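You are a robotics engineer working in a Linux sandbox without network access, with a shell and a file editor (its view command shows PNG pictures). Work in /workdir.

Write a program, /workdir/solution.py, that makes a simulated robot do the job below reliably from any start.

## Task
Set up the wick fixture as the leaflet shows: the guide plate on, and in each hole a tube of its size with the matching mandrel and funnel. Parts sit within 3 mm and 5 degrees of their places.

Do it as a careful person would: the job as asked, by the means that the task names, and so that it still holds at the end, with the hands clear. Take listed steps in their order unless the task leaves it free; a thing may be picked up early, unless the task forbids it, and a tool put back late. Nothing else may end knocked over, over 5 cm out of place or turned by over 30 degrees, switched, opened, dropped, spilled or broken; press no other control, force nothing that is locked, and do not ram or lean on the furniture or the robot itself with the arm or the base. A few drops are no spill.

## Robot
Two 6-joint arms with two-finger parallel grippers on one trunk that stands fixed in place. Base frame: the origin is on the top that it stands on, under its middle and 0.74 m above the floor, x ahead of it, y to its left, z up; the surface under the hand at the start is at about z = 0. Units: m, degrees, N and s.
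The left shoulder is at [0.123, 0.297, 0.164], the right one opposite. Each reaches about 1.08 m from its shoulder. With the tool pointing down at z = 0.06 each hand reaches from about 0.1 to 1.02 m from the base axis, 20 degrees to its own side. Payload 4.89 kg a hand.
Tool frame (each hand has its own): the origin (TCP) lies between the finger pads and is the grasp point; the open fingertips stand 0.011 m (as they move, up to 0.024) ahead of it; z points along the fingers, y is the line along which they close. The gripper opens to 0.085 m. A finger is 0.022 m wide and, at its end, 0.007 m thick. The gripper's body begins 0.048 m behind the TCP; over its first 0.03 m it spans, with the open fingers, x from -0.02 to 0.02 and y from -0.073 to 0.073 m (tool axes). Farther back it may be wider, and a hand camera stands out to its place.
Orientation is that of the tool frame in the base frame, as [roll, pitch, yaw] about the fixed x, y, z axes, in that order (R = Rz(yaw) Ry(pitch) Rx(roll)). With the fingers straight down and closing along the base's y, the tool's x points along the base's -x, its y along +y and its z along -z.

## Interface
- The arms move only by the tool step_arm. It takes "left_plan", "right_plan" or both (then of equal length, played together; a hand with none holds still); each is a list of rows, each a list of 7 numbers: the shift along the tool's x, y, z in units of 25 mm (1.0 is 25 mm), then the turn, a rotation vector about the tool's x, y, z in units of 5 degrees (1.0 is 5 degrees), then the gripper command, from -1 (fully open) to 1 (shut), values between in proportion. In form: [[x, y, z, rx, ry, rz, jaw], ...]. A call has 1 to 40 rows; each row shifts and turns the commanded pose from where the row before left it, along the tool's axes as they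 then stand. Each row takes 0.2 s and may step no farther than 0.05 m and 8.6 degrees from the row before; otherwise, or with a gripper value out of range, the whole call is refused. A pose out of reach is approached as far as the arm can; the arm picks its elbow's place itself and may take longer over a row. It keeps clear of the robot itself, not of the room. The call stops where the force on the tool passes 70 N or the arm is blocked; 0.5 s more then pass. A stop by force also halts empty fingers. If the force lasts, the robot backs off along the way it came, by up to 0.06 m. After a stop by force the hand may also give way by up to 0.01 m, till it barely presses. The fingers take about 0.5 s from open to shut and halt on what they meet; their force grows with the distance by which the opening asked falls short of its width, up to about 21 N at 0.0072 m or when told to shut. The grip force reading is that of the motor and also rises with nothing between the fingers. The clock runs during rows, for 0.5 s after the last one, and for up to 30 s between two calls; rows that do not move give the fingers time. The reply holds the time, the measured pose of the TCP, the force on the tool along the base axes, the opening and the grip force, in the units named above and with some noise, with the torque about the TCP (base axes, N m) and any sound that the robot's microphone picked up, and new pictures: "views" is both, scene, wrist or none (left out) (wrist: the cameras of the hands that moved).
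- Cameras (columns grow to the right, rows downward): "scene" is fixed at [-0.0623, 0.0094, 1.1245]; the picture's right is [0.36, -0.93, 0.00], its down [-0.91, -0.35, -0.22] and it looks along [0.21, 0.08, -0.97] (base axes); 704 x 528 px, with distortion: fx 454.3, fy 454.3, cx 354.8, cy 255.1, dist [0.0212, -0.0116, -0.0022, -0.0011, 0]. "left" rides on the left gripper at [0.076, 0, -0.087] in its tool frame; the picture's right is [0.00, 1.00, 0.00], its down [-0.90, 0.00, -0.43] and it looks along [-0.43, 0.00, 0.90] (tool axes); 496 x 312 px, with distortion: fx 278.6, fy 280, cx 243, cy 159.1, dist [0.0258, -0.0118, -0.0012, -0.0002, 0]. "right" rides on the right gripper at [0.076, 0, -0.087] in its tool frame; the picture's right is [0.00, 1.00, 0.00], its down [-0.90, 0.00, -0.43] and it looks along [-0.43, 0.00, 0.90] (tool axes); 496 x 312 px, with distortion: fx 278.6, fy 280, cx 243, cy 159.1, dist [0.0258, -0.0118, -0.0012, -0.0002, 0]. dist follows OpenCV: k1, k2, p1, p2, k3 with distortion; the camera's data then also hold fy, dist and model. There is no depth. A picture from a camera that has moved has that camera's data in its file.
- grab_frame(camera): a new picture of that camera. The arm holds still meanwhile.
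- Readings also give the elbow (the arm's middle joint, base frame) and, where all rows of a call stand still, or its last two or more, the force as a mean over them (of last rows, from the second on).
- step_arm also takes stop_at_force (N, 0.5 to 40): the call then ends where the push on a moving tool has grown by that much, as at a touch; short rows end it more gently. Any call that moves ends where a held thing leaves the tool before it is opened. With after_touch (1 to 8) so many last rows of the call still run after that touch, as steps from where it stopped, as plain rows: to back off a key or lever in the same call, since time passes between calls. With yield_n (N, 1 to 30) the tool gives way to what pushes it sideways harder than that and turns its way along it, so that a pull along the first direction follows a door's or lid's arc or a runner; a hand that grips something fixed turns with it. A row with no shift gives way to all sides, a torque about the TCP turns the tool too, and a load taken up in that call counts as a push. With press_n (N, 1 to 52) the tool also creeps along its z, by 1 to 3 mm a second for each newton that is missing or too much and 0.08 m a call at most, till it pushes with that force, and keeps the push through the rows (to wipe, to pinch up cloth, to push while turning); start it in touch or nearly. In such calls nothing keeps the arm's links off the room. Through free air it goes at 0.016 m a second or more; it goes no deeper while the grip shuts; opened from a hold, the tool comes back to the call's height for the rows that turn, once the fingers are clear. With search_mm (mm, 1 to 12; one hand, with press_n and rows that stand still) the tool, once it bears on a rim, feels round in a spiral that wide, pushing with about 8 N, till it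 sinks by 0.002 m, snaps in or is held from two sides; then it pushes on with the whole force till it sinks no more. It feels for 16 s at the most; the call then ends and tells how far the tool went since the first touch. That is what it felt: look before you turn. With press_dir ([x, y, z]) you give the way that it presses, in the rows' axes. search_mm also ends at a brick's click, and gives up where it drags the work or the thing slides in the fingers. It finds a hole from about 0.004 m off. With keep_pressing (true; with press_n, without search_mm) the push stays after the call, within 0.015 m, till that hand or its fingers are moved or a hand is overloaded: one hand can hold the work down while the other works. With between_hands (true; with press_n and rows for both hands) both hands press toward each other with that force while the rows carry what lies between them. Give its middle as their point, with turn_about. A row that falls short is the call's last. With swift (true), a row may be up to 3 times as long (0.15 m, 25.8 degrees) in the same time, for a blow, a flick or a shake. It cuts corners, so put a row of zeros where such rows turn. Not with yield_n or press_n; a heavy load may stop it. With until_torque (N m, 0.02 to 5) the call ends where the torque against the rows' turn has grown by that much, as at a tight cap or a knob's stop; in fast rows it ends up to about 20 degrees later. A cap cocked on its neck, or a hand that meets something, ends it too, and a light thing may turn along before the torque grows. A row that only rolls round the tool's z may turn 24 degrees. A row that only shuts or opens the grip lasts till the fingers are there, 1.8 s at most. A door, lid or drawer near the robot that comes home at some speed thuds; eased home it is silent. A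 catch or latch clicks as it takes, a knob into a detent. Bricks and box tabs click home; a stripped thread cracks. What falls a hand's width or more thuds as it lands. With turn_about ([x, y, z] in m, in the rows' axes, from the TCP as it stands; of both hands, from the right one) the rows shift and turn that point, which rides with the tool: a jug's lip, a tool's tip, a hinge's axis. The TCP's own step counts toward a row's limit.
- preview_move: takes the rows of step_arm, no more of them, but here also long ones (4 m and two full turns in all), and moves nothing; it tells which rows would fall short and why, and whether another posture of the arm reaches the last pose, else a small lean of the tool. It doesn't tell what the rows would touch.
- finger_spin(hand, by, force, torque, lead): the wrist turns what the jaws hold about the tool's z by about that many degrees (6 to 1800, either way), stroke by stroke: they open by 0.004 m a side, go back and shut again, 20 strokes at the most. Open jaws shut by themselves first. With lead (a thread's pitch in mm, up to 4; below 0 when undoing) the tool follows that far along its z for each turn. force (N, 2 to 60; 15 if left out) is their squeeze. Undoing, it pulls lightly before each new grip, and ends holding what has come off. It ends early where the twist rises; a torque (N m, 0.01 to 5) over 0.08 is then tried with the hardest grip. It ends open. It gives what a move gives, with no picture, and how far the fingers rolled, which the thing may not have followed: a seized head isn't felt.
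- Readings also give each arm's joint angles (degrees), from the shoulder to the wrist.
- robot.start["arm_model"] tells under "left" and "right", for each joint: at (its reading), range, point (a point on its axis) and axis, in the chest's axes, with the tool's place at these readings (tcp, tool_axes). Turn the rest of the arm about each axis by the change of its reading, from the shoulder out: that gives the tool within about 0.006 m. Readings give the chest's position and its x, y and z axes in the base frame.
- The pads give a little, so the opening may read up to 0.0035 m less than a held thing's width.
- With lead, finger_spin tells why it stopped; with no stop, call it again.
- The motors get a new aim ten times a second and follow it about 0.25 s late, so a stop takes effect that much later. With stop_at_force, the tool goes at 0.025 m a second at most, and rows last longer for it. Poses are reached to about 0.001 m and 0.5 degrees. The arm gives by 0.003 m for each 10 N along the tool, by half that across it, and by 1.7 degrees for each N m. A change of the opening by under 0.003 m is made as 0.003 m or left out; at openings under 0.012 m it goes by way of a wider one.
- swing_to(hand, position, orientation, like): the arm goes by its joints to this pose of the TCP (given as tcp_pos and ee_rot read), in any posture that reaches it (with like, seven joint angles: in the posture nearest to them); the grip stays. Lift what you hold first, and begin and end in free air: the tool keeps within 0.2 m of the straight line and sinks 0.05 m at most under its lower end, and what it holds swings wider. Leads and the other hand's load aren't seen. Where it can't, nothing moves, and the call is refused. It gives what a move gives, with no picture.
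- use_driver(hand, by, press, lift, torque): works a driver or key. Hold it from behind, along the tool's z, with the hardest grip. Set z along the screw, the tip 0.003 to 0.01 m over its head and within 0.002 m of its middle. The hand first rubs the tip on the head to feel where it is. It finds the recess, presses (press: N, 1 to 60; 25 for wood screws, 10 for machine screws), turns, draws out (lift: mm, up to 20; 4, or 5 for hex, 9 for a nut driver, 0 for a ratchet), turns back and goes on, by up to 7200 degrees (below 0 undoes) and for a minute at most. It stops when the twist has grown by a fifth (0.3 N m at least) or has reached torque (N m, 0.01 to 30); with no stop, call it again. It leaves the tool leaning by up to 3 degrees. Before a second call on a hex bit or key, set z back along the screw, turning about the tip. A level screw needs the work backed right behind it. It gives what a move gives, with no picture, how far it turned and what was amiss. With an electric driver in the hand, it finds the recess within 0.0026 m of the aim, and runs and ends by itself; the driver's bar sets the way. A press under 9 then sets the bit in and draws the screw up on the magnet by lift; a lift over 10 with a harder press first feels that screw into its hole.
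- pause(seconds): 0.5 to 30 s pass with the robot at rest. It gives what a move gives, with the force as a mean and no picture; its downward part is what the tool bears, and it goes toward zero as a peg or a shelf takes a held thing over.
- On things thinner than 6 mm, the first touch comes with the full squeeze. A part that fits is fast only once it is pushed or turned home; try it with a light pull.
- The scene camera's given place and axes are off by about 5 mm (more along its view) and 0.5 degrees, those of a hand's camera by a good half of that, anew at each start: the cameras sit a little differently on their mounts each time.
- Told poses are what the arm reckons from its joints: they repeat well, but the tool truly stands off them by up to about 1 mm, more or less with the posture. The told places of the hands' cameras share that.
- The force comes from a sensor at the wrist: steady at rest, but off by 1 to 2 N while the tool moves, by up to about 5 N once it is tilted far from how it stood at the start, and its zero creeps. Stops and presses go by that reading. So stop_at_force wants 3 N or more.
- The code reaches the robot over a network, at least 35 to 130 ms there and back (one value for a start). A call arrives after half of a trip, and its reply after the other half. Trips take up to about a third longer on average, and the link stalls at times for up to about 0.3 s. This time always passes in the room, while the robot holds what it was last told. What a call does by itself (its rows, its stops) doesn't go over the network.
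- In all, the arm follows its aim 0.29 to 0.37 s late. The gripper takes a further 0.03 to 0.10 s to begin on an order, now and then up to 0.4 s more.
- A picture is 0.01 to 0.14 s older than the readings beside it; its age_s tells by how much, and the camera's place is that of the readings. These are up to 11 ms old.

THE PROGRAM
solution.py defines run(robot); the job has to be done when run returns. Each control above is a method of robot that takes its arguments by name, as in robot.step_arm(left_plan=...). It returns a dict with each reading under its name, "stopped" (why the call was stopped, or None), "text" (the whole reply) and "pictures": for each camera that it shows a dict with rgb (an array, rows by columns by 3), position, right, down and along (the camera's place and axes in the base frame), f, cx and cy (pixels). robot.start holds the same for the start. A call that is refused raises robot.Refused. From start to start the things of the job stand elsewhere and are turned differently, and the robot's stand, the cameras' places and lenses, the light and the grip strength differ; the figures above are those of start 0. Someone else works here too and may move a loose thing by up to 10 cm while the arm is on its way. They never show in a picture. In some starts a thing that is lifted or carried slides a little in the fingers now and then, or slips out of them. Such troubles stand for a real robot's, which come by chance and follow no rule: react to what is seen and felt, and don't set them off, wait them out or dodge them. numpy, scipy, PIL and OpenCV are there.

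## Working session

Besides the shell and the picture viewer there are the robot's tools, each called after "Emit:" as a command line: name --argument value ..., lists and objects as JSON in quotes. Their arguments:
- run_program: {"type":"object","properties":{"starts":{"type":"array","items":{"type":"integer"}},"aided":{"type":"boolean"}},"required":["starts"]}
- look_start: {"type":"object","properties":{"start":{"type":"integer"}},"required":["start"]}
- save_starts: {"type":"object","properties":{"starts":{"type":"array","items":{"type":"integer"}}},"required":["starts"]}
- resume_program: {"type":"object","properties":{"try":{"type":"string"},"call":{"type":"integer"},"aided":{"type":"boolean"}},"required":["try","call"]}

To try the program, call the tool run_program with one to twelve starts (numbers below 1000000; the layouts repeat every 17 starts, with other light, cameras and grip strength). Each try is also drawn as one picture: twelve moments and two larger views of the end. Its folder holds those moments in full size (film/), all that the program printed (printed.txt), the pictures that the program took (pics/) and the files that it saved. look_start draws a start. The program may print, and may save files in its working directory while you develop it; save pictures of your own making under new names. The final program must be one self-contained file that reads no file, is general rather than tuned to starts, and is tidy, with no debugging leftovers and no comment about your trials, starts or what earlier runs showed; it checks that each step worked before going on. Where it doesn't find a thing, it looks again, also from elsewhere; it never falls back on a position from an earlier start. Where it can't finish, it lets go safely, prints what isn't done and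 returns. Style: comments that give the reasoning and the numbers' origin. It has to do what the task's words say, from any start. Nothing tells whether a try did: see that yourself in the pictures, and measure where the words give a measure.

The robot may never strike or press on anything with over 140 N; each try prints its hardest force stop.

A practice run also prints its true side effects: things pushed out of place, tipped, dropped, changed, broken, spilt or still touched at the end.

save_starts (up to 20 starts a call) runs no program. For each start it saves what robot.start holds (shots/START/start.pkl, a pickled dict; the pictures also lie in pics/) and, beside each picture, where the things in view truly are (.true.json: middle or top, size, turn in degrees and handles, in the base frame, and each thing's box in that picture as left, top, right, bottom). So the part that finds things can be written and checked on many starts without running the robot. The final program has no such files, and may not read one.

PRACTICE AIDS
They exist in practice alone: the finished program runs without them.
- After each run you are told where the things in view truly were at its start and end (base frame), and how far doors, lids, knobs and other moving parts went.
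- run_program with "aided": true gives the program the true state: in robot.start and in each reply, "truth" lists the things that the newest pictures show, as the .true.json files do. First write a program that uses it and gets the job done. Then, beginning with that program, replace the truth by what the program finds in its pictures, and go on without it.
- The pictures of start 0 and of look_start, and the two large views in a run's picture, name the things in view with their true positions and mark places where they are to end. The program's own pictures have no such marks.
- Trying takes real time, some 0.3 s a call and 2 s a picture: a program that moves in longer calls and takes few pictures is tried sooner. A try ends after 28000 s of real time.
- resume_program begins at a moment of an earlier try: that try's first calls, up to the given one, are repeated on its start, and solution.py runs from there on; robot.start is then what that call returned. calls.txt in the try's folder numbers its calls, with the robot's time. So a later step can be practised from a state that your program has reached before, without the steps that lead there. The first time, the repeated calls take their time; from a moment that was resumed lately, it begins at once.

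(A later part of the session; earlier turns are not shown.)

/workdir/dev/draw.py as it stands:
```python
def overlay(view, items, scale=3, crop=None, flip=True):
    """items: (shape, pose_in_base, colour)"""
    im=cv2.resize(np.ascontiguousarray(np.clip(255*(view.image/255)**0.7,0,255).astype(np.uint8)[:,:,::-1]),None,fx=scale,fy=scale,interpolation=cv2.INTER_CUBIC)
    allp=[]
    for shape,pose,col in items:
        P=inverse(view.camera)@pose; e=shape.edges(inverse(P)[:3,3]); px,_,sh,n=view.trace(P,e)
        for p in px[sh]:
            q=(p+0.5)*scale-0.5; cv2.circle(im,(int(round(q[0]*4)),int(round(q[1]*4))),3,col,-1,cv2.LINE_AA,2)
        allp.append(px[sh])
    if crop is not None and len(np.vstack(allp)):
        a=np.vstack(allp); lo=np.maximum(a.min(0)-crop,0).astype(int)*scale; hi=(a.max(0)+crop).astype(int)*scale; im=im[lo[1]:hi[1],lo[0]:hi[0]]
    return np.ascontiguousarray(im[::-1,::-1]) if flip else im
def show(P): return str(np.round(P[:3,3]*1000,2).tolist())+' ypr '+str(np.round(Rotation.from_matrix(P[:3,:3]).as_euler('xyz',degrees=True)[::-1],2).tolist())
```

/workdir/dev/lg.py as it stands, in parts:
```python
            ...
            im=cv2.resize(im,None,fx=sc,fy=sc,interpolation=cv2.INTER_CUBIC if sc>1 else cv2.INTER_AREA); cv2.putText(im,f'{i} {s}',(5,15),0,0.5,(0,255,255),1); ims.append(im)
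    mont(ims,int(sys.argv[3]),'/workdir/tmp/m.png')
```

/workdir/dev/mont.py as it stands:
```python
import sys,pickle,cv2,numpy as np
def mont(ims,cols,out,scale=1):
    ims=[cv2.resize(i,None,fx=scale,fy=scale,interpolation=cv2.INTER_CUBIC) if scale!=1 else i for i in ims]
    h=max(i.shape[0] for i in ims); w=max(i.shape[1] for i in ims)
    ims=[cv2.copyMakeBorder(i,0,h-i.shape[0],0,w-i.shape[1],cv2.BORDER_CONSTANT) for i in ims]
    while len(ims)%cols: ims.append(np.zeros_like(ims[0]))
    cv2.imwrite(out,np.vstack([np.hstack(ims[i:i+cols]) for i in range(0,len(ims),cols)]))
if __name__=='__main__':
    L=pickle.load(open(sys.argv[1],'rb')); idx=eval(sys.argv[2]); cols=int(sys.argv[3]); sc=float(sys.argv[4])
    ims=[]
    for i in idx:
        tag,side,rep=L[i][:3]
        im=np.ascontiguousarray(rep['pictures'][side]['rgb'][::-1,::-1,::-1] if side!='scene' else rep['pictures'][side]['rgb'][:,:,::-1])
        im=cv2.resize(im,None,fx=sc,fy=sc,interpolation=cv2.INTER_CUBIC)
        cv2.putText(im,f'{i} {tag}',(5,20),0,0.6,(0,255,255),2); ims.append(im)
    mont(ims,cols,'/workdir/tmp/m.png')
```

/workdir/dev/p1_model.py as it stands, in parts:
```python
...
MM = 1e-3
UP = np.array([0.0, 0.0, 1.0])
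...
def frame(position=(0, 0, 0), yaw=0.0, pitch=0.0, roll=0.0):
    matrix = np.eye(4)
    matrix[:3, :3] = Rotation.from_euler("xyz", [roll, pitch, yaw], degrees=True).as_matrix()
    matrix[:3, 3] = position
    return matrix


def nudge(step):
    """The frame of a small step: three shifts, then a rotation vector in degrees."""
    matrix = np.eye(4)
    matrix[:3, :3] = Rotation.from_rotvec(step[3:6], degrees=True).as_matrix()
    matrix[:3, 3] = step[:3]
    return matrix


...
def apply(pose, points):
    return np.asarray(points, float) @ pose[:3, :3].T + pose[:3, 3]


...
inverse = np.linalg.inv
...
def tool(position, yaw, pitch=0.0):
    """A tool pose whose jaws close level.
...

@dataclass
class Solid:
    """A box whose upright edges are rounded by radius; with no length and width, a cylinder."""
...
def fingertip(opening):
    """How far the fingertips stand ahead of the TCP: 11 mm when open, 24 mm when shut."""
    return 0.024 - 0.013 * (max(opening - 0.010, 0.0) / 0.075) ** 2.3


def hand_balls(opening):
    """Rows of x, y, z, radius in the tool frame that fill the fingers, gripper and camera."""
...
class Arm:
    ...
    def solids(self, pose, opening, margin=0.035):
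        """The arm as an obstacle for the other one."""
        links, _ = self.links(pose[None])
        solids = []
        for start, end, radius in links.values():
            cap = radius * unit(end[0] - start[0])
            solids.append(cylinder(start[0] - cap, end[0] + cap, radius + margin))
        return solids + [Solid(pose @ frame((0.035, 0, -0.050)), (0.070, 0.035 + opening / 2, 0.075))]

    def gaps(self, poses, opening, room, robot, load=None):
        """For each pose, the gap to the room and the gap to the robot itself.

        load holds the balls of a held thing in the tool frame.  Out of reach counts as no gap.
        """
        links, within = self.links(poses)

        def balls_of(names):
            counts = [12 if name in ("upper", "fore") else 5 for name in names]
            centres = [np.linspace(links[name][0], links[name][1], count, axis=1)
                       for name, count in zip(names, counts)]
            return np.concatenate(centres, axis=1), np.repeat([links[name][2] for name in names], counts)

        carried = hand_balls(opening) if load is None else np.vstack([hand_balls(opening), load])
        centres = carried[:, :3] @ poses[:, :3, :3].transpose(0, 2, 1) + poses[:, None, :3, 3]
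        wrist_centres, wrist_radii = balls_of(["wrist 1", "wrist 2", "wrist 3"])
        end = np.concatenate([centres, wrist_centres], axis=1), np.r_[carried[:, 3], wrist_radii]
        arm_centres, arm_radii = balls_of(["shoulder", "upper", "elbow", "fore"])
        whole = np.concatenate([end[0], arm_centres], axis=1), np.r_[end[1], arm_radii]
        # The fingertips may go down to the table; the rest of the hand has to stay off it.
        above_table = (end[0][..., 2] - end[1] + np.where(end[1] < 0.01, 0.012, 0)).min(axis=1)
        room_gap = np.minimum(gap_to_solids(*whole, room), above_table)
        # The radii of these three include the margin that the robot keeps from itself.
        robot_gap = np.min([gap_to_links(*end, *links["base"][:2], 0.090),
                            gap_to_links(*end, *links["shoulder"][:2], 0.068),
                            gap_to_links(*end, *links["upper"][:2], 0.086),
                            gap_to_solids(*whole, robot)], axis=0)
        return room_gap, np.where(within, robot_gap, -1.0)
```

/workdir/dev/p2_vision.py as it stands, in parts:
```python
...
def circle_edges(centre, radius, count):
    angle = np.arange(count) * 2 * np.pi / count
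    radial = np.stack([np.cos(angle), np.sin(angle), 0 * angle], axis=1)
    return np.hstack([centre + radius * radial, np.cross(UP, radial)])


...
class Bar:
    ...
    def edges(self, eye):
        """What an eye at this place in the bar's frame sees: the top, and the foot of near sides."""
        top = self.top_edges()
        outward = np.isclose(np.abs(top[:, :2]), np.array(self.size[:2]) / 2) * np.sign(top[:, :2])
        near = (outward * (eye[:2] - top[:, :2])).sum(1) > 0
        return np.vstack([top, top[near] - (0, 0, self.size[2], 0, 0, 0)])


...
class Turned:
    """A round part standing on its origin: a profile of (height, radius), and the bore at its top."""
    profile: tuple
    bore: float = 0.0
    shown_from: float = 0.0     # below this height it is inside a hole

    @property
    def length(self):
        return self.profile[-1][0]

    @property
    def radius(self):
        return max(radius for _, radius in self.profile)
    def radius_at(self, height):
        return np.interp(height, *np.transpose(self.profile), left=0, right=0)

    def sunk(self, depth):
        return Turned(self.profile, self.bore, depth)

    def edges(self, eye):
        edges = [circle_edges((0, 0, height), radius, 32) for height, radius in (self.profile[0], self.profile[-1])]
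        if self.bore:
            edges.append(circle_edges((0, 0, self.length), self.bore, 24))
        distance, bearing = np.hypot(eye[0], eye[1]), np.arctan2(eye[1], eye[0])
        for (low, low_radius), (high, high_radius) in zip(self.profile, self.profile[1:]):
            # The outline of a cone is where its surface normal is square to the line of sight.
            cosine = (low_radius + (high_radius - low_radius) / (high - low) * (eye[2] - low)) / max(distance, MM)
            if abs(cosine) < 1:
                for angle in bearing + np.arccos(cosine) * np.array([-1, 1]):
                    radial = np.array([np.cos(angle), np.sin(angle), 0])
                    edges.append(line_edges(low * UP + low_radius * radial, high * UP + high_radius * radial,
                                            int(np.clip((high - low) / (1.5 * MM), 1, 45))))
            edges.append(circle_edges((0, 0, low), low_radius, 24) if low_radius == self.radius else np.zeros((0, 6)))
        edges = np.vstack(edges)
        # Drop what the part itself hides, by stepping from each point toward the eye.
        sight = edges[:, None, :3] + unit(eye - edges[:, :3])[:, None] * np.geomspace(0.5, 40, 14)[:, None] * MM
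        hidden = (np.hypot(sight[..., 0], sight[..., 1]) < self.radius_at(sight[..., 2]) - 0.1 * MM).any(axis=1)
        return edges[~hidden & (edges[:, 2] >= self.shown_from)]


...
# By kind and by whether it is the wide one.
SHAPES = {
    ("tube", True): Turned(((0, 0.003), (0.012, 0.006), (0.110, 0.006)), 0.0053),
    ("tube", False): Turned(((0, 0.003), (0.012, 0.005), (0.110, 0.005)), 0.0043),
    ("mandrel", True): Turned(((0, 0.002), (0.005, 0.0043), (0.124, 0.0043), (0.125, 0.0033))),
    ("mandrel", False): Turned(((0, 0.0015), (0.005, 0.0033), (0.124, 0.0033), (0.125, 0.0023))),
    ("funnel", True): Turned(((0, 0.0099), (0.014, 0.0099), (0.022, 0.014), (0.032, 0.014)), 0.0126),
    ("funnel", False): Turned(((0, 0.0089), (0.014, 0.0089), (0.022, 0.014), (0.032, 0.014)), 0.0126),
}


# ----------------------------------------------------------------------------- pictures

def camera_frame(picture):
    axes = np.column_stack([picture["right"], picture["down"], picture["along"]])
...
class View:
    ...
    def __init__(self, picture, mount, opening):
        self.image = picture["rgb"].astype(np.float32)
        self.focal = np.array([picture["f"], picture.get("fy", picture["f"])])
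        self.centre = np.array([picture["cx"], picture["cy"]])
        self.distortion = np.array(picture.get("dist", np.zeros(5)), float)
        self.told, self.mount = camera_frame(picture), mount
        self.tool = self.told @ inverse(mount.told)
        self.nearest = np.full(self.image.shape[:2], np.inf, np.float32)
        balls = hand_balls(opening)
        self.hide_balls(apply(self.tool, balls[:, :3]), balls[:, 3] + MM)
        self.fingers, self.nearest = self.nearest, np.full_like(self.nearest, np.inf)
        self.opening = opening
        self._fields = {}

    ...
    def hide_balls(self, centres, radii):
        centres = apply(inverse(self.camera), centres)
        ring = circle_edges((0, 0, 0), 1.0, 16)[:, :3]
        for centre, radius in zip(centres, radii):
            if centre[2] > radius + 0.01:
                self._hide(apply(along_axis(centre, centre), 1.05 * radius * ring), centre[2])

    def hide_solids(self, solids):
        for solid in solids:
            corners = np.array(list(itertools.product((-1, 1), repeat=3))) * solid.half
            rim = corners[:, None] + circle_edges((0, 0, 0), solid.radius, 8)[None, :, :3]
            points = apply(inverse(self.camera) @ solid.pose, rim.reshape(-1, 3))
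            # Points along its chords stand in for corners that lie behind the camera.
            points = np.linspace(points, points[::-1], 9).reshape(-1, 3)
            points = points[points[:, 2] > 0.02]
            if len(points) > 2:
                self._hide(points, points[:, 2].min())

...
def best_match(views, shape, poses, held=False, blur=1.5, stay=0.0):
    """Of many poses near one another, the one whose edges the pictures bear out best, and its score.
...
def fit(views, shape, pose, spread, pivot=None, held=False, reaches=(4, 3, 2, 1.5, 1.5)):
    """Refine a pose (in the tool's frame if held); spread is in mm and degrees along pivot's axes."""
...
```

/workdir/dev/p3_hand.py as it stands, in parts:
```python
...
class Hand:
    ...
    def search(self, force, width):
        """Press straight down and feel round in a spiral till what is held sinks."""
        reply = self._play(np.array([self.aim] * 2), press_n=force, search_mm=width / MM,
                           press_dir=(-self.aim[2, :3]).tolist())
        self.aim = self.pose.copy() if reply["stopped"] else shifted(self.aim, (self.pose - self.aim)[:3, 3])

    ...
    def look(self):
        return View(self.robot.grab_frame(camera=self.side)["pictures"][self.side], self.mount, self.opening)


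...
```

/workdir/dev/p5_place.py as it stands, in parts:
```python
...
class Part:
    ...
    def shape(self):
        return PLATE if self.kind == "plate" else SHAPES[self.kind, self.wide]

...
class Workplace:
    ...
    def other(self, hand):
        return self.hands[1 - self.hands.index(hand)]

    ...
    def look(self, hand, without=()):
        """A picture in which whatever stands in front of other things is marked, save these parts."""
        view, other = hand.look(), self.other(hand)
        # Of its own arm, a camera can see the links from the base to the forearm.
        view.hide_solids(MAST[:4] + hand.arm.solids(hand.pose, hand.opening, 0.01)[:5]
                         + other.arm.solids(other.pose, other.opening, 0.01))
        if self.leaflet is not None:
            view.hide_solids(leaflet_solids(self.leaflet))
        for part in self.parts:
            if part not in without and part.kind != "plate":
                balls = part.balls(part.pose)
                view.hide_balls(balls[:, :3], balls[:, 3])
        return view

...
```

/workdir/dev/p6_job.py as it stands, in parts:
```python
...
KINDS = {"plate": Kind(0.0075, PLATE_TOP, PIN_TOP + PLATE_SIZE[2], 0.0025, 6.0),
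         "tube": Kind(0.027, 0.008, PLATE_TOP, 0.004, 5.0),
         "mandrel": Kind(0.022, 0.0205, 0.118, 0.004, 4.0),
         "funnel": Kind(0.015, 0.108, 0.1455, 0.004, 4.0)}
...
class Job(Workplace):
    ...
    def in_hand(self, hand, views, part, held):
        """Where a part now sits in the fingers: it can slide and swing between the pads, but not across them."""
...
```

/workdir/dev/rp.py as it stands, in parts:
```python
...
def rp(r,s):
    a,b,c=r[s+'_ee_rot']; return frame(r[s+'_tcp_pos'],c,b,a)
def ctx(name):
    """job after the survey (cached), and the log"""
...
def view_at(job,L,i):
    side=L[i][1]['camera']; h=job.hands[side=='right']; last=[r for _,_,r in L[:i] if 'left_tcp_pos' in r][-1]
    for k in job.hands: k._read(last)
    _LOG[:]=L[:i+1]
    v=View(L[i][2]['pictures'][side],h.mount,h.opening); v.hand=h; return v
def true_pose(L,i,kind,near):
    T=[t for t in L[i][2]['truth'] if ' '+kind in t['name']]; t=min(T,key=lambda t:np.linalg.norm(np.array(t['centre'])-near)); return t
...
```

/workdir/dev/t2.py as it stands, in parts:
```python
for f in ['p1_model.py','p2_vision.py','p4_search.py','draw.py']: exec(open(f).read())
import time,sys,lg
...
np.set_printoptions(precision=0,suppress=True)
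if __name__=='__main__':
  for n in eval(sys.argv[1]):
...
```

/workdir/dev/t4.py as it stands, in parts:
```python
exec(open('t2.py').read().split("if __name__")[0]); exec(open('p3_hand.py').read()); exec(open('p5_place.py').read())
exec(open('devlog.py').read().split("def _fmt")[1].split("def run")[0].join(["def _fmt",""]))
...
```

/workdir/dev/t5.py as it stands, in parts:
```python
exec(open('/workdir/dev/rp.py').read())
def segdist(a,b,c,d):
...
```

```bash
cd /workdir/dev; cat > t6.py <<'E'
exec(open('/workdir/dev/rp.py').read())
import re,ast
def parse_pose(s):
    m=re.search(r'(\[[^]]*\])(\[[^]]*\])',s); p,a=ast.literal_eval(m[1]),ast.literal_eval(m[2]); return frame(np.array(p)*MM,a[0],a[1],a[2])
def cases(run):
    job,L=ctx(run); out=[]
    for l in open(f'/workdir/runs/{run}/debug.txt'):
        m=re.match(r'\[(\d+) t\d+\]\s+(\w+)',l)
        if not m: continue
        i=int(m[1])
        if m[2]=='located': w=l.split('located ')[1].split(); kind=w[1]; wide=w[0]!='narrow'; pose=parse_pose(l[l.index('located'):])
        if m[2]=='closed':
            v0=view_at(job,L,i); h=v0.hand
            if kind in('tube','mandrel'): wide=bool(h.opening>SHAPES[kind,True].radius+SHAPES[kind,False].radius+.2*MM)
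            part=Part(kind,wide,pose); held=inverse(h.pose)@pose
            held[1,3]-=apply(held,(0,0,0) if kind=='plate' else part.shape.length*UP)[1]
        if m[2]=='in':
            idx=[i-1,i] if L[i-1][0]=='grab_frame' and L[i-1][1]['camera']!=h.side else [i]
            views=[view_at(job,L,k) for k in idx]
            t=true_pose(L,i,kind,apply(h.pose@held,(0,0,part.shape.length/2 if kind!='plate' else 0)))
            out.append(dict(run=run,i=i,part=part,held=held,pose=h.pose.copy(),opening=h.opening,views=views,v0=v0,truth=t,job=job,hand=h,L=L))
    return out
def square(im,n=330):
    s=n/max(im.shape[:2]); im=cv2.resize(im,None,fx=s,fy=s,interpolation=cv2.INTER_AREA); o=np.zeros((n,n,3),np.uint8); o[:im.shape[0],:im.shape[1]]=im[:n,:n]; return o
if __name__=='__main__':
    ims=[]
    for run,i in (('016_start45',365),('016_start37',473),('016_start42',341)):
        c=[c for c in cases(run) if c['i']==i][0]; P=c['pose']@c['held']
        ims.append(square(overlay(c['v0'],[(c['part'].shape,c['v0'].tool@c['held'],G)],5,12)))
        for v in c['views'][::-1]: ims.append(square(overlay(v,[(c['part'].shape,P,G)],5,12)))
        ims.append(square(overlay(c['views'][0],[],1)))
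    mont(ims,4,'/workdir/tmp/m.png')
E
python t6.py
```

```text
(no output)
```

View /workdir/tmp/m.png

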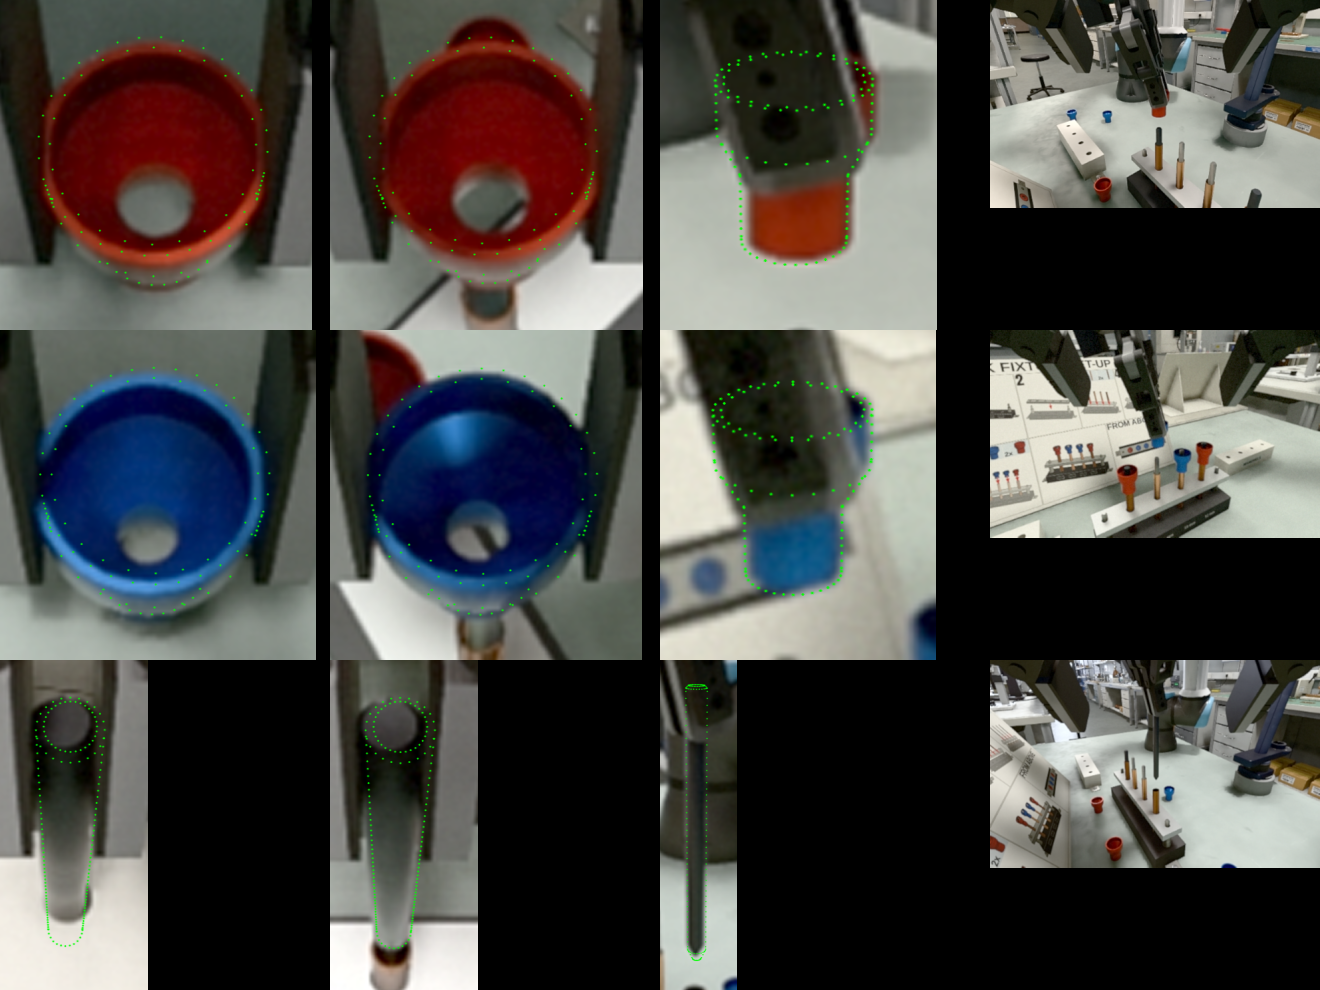

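```bash
cd /workdir/dev; python - <<'E'
p=open('p1_model.py').read()
old=p[p.index("@dataclass\nclass Turned") if "@dataclass\nclass Turned" in p else 0:0]
p2=open('p2_vision.py').read()
p2=p2.replace('''    """A round part standing on its origin: a profile of (height, radius), and the bore at its top."""
    profile: tuple
    bore: float = 0.0
''','''    """A round part standing on its origin: a profile of (height, radius), and such circles inside it."""
    profile: tuple
    inside: tuple = ()          # the first is its mouth
''')
p2=p2.replace("return Turned(self.profile, self.bore, depth)","return Turned(self.profile, self.inside, depth)")
p2=p2.replace('''        if self.bore:
            edges.append(circle_edges((0, 0, self.length), self.bore, 24))
''','')
p2=p2.replace('''        return edges[~hidden & (edges[:, 2] >= self.shown_from)]
''','''        edges = [edges[~hidden & (edges[:, 2] >= self.shown_from)]]
        for height, radius in self.inside if eye[2] > self.length else ():
            circle = circle_edges((0, 0, height), radius, 24)
            at_mouth = circle[:, :2] + (eye[:2] - circle[:, :2]) * (self.length - height) / (eye[2] - height)
            edges.append(circle[np.linalg.norm(at_mouth, axis=1) < self.inside[0][1] + 0.1 * MM])
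        return np.vstack(edges)
''')
p2=p2.replace("(0.110, 0.006)), 0.0053)","(0.110, 0.006)), ((0.110, 0.0053),))").replace("(0.110, 0.005)), 0.0043)","(0.110, 0.005)), ((0.110, 0.0043),))")
p2=p2.replace("(0.032, 0.014)), 0.0126),\n    (","(0.032, 0.014)), ((0.032, 0.0126),)),\n    (").replace("(0.032, 0.014)), 0.0126),\n}","(0.032, 0.014)), ((0.032, 0.0126),)),\n}")
open('p2_vision.py','w').write(p2)
p=open('p1_model.py').read()
old=p[p.index("        return solids + [Solid(pose @ frame((0.035"):p.index("    def gaps(")]
p=p.replace(old,"        return solids + [Solid(pose @ frame((0.035, 0, -0.050)), (0.070, 0.035 + opening / 2, 0.075))]\n\n")
open('p1_model.py','w').write(p)
p=open('p5_place.py').read()
p=p.replace("+ other.arm.solids(other.pose, other.opening, 0.01))","+ other.arm.solids(other.pose, other.opening, 0.01)[:-1])\n        view.hide_hand(other.pose, other.opening)")
open('p5_place.py','w').write(p)
p=open('p2_vision.py').read()
p=p.replace('''        balls = hand_balls(opening)
        self.hide_balls(apply(self.tool, balls[:, :3]), balls[:, 3] + MM)
''','''        self.hide_hand(self.tool, opening)
''')
p=p.replace('''    def hide_solids(self, solids):''','''    def hide_hand(self, pose, opening):
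        balls = hand_balls(opening)
        self.hide_balls(apply(pose, balls[:, :3]), balls[:, 3] + MM)

    def hide_solids(self, solids):''')
open('p2_vision.py','w').write(p)
p=open('rp.py').read()
p=p.replace("v.hand=h; return v","v.hand=h; o=job.other(h); v.hide_hand(o.pose,o.opening); return v")
open('rp.py','w').write(p)
E
cat > t7.py <<'E'
exec(open('/workdir/dev/t6.py').read().split("if __name__")[0])
import pickle
QUIET[0]=True
C=[]
for run in '015_start36 015_start44 016_start37 016_start38 016_start40 016_start42 016_start45 016_start46'.split():
    seen=set()
    for c in cases(run):
        if id(c['part']) in seen: continue
        seen.add(id(c['part'])); C.append(c)
def prep(c,shape):
    pads=c['pose']@frame((0,0,fingertip(c['opening'])-0.011))
    P,s=fit(c['views'],shape,c['pose']@c['held'],(1,1,1,0.3,0.7,0.05),pads,False,(2,1.5,1.5)); return P
def tune(kind,wide,make,x0,step):
    cs=[c for c in C if c['part'].kind==kind and c['part'].wide==wide]
    x=np.array(x0,float)
    for rnd in range(3):
        Ps=[prep(c,make(x*MM)) for c in cs]
        f=lambda x: np.mean([best_match([v],make(x*MM),[P],blur=0.8)[1] for c,P in zip(cs,Ps) for v in c['views']])
        for k in range(len(x)):
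            tr=[x+np.eye(len(x))[k]*step[k]*j for j in range(-3,4)]; sc=[f(t) for t in tr]; x=tr[int(np.argmax(sc))]
        print(kind,wide,len(cs),np.round(x,2),round(max(sc),3))
    return x
for wide in (True,False):
    tune('funnel',wide,lambda x:Turned(((0,x[0]),(x[1],x[0]),(x[2],x[3]),(0.032,x[3])),((0.032,x[4]),(x[5],x[6]),(x[7],x[4]))),[9.9 if wide else 8.9,14,22,13.8,12.3,13,5.3 if wide else 4.3,22],[.1,.5,.5,.1,.1,.5,.15,.5])
for wide in (True,False):
    r=6 if wide else 5
    tune('tube',wide,lambda x:Turned(((0,x[0]),(x[1],x[2]),(0.110,x[2])),((0.110,x[3]),)),[2.8,12,r,r-.7],[.2,.7,.1,.1])
for wide in (True,False):
    r=4.3 if wide else 3.3
    tune('mandrel',wide,lambda x:Turned(((0,x[0]),(x[1],x[2]),(0.124,x[2]),(0.125,x[3]))),[1.7,5,r,r-1],[.2,.5,.1,.15])
E
time python t7.py
```

```text
funnel True 14 [ 9.8 12.5 22.5 13.8 12.6 14.   5.  23.5] 0.539
funnel True 14 [ 9.8  12.   22.5  13.8  12.7  14.    5.45 23.5 ] 0.545
funnel True 14 [ 9.7 12.  22.5 13.8 12.8 13.5  5.6 23.5] 0.545
funnel False 12 [ 8.6  13.5  22.   14.   12.6  13.5   4.45 23.5 ] 0.496
funnel False 12 [ 8.7  13.5  21.5  14.   12.8  13.5   4.45 24.  ] 0.495
funnel False 12 [ 8.4  13.5  21.5  14.   12.8  13.5   4.45 24.  ] 0.494
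tube True 16 [ 3.  14.1  5.7  5. ] 0.63
tube True 16 [ 2.6 15.5  5.4  4.8] 0.642
tube True 16 [ 2.4 14.1  5.1  5. ] 0.641
tube False 16 [ 2.6 12.7  4.7  4. ] 0.619
tube False 16 [ 2.4 12.   4.6  3.9] 0.61
tube False 16 [ 2.6 12.   4.7  3.9] 0.604
mandrel True 16 [1.9 5.  4.  3. ] 0.617
mandrel True 16 [1.7  4.5  3.7  3.45] 0.649
mandrel True 16 [1.7  3.   3.4  3.45] 0.697
mandrel False 16 [1.5 3.5 3.4 2.3] 0.495
mandrel False 16 [1.7  3.   3.1  2.75] 0.512
mandrel False 16 [1.9 1.5 3.1 3.2] 0.548
real	0m48.149s
user	0m47.020s
sys	0m1.557s
```

```bash
cd /workdir/dev; python - <<'E'
p=open('p2_vision.py').read()
old=p[p.index("SHAPES = {"):p.index("# ----------------------------------------------------------------------------- pictures")]
new='''SHAPES = {
    ("tube", True): Turned(((0, 0.003), (0.013, 0.006), (0.110, 0.006)), ((0.110, 0.005),)),
    ("tube", False): Turned(((0, 0.003), (0.012, 0.005), (0.110, 0.005)), ((0.110, 0.004),)),
    ("mandrel", True): Turned(((0, 0.002), (0.004, 0.0043), (0.125, 0.0043))),
    ("mandrel", False): Turned(((0, 0.002), (0.003, 0.0033), (0.125, 0.0033))),
    ("funnel", True): Turned(((0, 0.010), (0.0125, 0.010), (0.022, 0.014), (0.032, 0.014)),
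                             ((0.032, 0.0127), (0.0235, 0.0127), (0.0135, 0.0055))),
    ("funnel", False): Turned(((0, 0.009), (0.0130, 0.009), (0.022, 0.014), (0.032, 0.014)),
                              ((0.032, 0.0127), (0.0235, 0.0127), (0.0135, 0.0045))),
}


'''
p=p.replace(old,new)
p=p.replace('''        edges = [circle_edges((0, 0, height), radius, 32) for height, radius in (self.profile[0], self.profile[-1])]
''','''        # At its very outline a glossy part mirrors what is behind it, so it looks a little thinner.
        profile = [(height, radius - 0.35 * MM) for height, radius in self.profile]
        edges = [circle_edges((0, 0, height), radius, 32) for height, radius in (profile[0], profile[-1])]
''')
p=p.replace("in zip(self.profile, self.profile[1:]):","in zip(profile, profile[1:]):")
p=p.replace("            edges.append(circle_edges((0, 0, low), low_radius, 24) if low_radius == self.radius else np.zeros((0, 6)))\n","            if low_radius == high_radius and low > 0:\n                edges.append(circle_edges((0, 0, low), low_radius, 24))\n")
p=p.replace("< self.radius_at(sight[..., 2]) - 0.1 * MM)","< self.radius_at(sight[..., 2]) - 0.45 * MM)")
open('p2_vision.py','w').write(p)
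E
cat > t8.py <<'E'
exec(open('/workdir/dev/t6.py').read().split("if __name__")[0])
from multiprocessing import Pool
QUIET[0]=True
RUNS='015_start36 015_start44 016_start37 016_start38 016_start40 016_start42 016_start45 016_start46'.split()
def one(run):
    rng=np.random.default_rng(1); out=[]; seen=set()
    for c in cases(run):
        if id(c['part']) in seen: continue
        seen.add(id(c['part'])); part=c['part']; h=c['hand']; h.pose=c['pose']; h.opening=c['opening']
        pads=frame((0,0,fingertip(c['opening'])-0.011))
        ref,_=fit(c['views'],part.shape,c['pose']@c['held'],(1.5,1,1,0.3,1,0.05),c['pose']@pads,False,(3,2,1.5,1.5)); ref=inverse(c['pose'])@ref
        for k in range(4):
            s=np.array([rng.uniform(-4,4)*MM,0,rng.uniform(-7,7)*MM,0,rng.uniform(-11,11),0])*(k>0)
            prior=pads@nudge(s)@inverse(pads)@c['held']
            try: got=c['job'].in_hand(h,c['views'],part,prior)
            except Setback: got=prior; s[1]=9
            d=(got-ref)[:3,3]*1000; a=np.degrees(np.arccos(np.clip(got[:3,2]@ref[:3,2],-1,1)))
            dw=c['pose'][:3,:3]@d
            out.append((run[-2:],c['i'],part.kind,k,np.hypot(*dw[:2]),dw[2],a,len(c['views']),s[1]==9))
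    return out
if __name__=='__main__':
    R=sum(Pool(8).map(one,RUNS),[])
    for kind in KINDS:
        for nm,f in (('still',lambda k:k==0),('slid',lambda k:k>0)):
            A=np.array([r[4:7] for r in R if r[2]==kind and f(r[3])]); print(kind,nm,len(A),'med',np.round(np.median(abs(A),0),2),'p90',np.round(np.percentile(abs(A),90,axis=0),2),'max',np.round(abs(A).max(0),2))
    for r in R:
        if r[4]>1.5 or abs(r[5])>2.5 or r[6]>2.5: print(r[:4],np.round(r[4:7],1),r[7:])
E
nproc; time python t8.py | head -60
```

```text
2
plate still 8 med [0.03 0.02 0.06] p90 [0.09 0.38 0.37] max [0.15 1.12 0.98]
plate slid 24 med [0.05 0.07 0.07] p90 [0.15 0.89 0.83] max [0.17 1.19 0.99]
tube still 32 med [0.09 0.28 0.2 ] p90 [0.31 1.21 0.67] max [0.55 1.8  1.02]
tube slid 96 med [0.09 0.42 0.19] p90 [0.38 1.44 0.7 ] max [1.38 3.3  1.64]
mandrel still 32 med [0.22 0.18 0.36] p90 [0.62 0.71 1.26] max [2.18 1.29 2.81]
mandrel slid 96 med [0.28 0.34 0.5 ] p90 [0.8  1.33 1.73] max [2.34 2.49 3.5 ]
funnel still 26 med [0.09 0.16 0.29] p90 [0.41 0.28 1.03] max [1.33 0.75 1.59]
funnel slid 78 med [0.12 0.13 0.37] p90 [0.7  0.41 1.3 ] max [1.92 0.79 3.62]
('36', 370, 'funnel', 1) [ 1.9 -0.2  3.3] (2, np.False_)
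('36', 370, 'funnel', 2) [1.7 0.2 1.2] (2, np.False_)
('44', 254, 'mandrel', 0) [ 2.2 -1.1  1.3] (2, np.False_)
('44', 254, 'mandrel', 1) [ 2.3 -1.2  1.5] (2, np.False_)
('44', 254, 'mandrel', 2) [ 1.9 -0.4  1.2] (2, np.False_)
('44', 254, 'mandrel', 3) [ 2.  -0.8  1.1] (2, np.False_)
('44', 315, 'mandrel', 1) [0.4 0.1 3.5] (2, np.False_)
('44', 315, 'mandrel', 3) [0.3 0.6 3.2] (2, np.False_)
('44', 377, 'funnel', 1) [ 0.9 -0.1  3.3] (2, np.False_)
('38', 217, 'tube', 2) [1.4 3.3 1.6] (2, np.False_)
('40', 281, 'mandrel', 1) [1.6 0.9 0.9] (2, np.False_)
('40', 281, 'mandrel', 2) [1.6 1.  0.9] (2, np.False_)
('40', 372, 'funnel', 1) [ 0.7 -0.8  3.6] (2, np.False_)
('46', 276, 'mandrel', 0) [0.3 0.7 2.8] (2, np.False_)
('46', 276, 'mandrel', 1) [0.6 2.1 2.6] (2, np.False_)
('46', 276, 'mandrel', 2) [0.4 1.4 2.6] (2, np.False_)
('46', 276, 'mandrel', 3) [0.5 2.  2.5] (2, np.False_)
real	0m33.562s
user	1m1.953s
sys	0m4.495s
```

```bash
cd /workdir/dev; cat > t9.py <<'E'
exec(open('/workdir/dev/t6.py').read().split("if __name__")[0])
ims=[]
for run,i in (('016_start46',276),('015_start44',315),('015_start44',254),('016_start40',281)):
    c=[c for c in cases(run) if c['i']==i][0]; h=c['hand']; h.pose=c['pose']; h.opening=c['opening']; P=c['pose']@c['held']
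    Q=c['pose']@c['job'].in_hand(h,c['views'],c['part'],c['held']); sh=c['part'].shape
    for v in c['views']:
        a=overlay(v,[(sh,P,G),(sh,Q,R_)],4,14); ims.append(cv2.resize(a,(int(a.shape[1]*560/a.shape[0]),560)))
cv2.imwrite('/workdir/tmp/m.png',np.hstack(ims))
E
python t9.py
```

```text
[389]   in hand [-4.5,-0.5,-2.3][-0.0,2.8,-0.2] 0.5858 0.7778 opening 0.0068 T[thin [2.8,-2.4,118.5] tilt 0 yaw -75.0]
[472]   in hand [-0.0,-0.2,-0.3][-0.0,0.2,-0.2] 0.6005 0.8417 opening 0.0089 T[thick [-1.7,-0.4,117.5] tilt 1 yaw -78.0]
[472]   in hand [-3.1,-0.8,0.5][0.0,2.0,0.4] 0.5602 0.6776 opening 0.0067 T[thin [2.4,-0.9,116.4] tilt 1 yaw -100.0]
[465]   in hand [0.6,-0.6,-0.5][-0.0,-0.3,0.0] 0.6089 0.7029 opening 0.0067 T[thin [0.2,-2.1,118.2] tilt 0 yaw -120.0]
```

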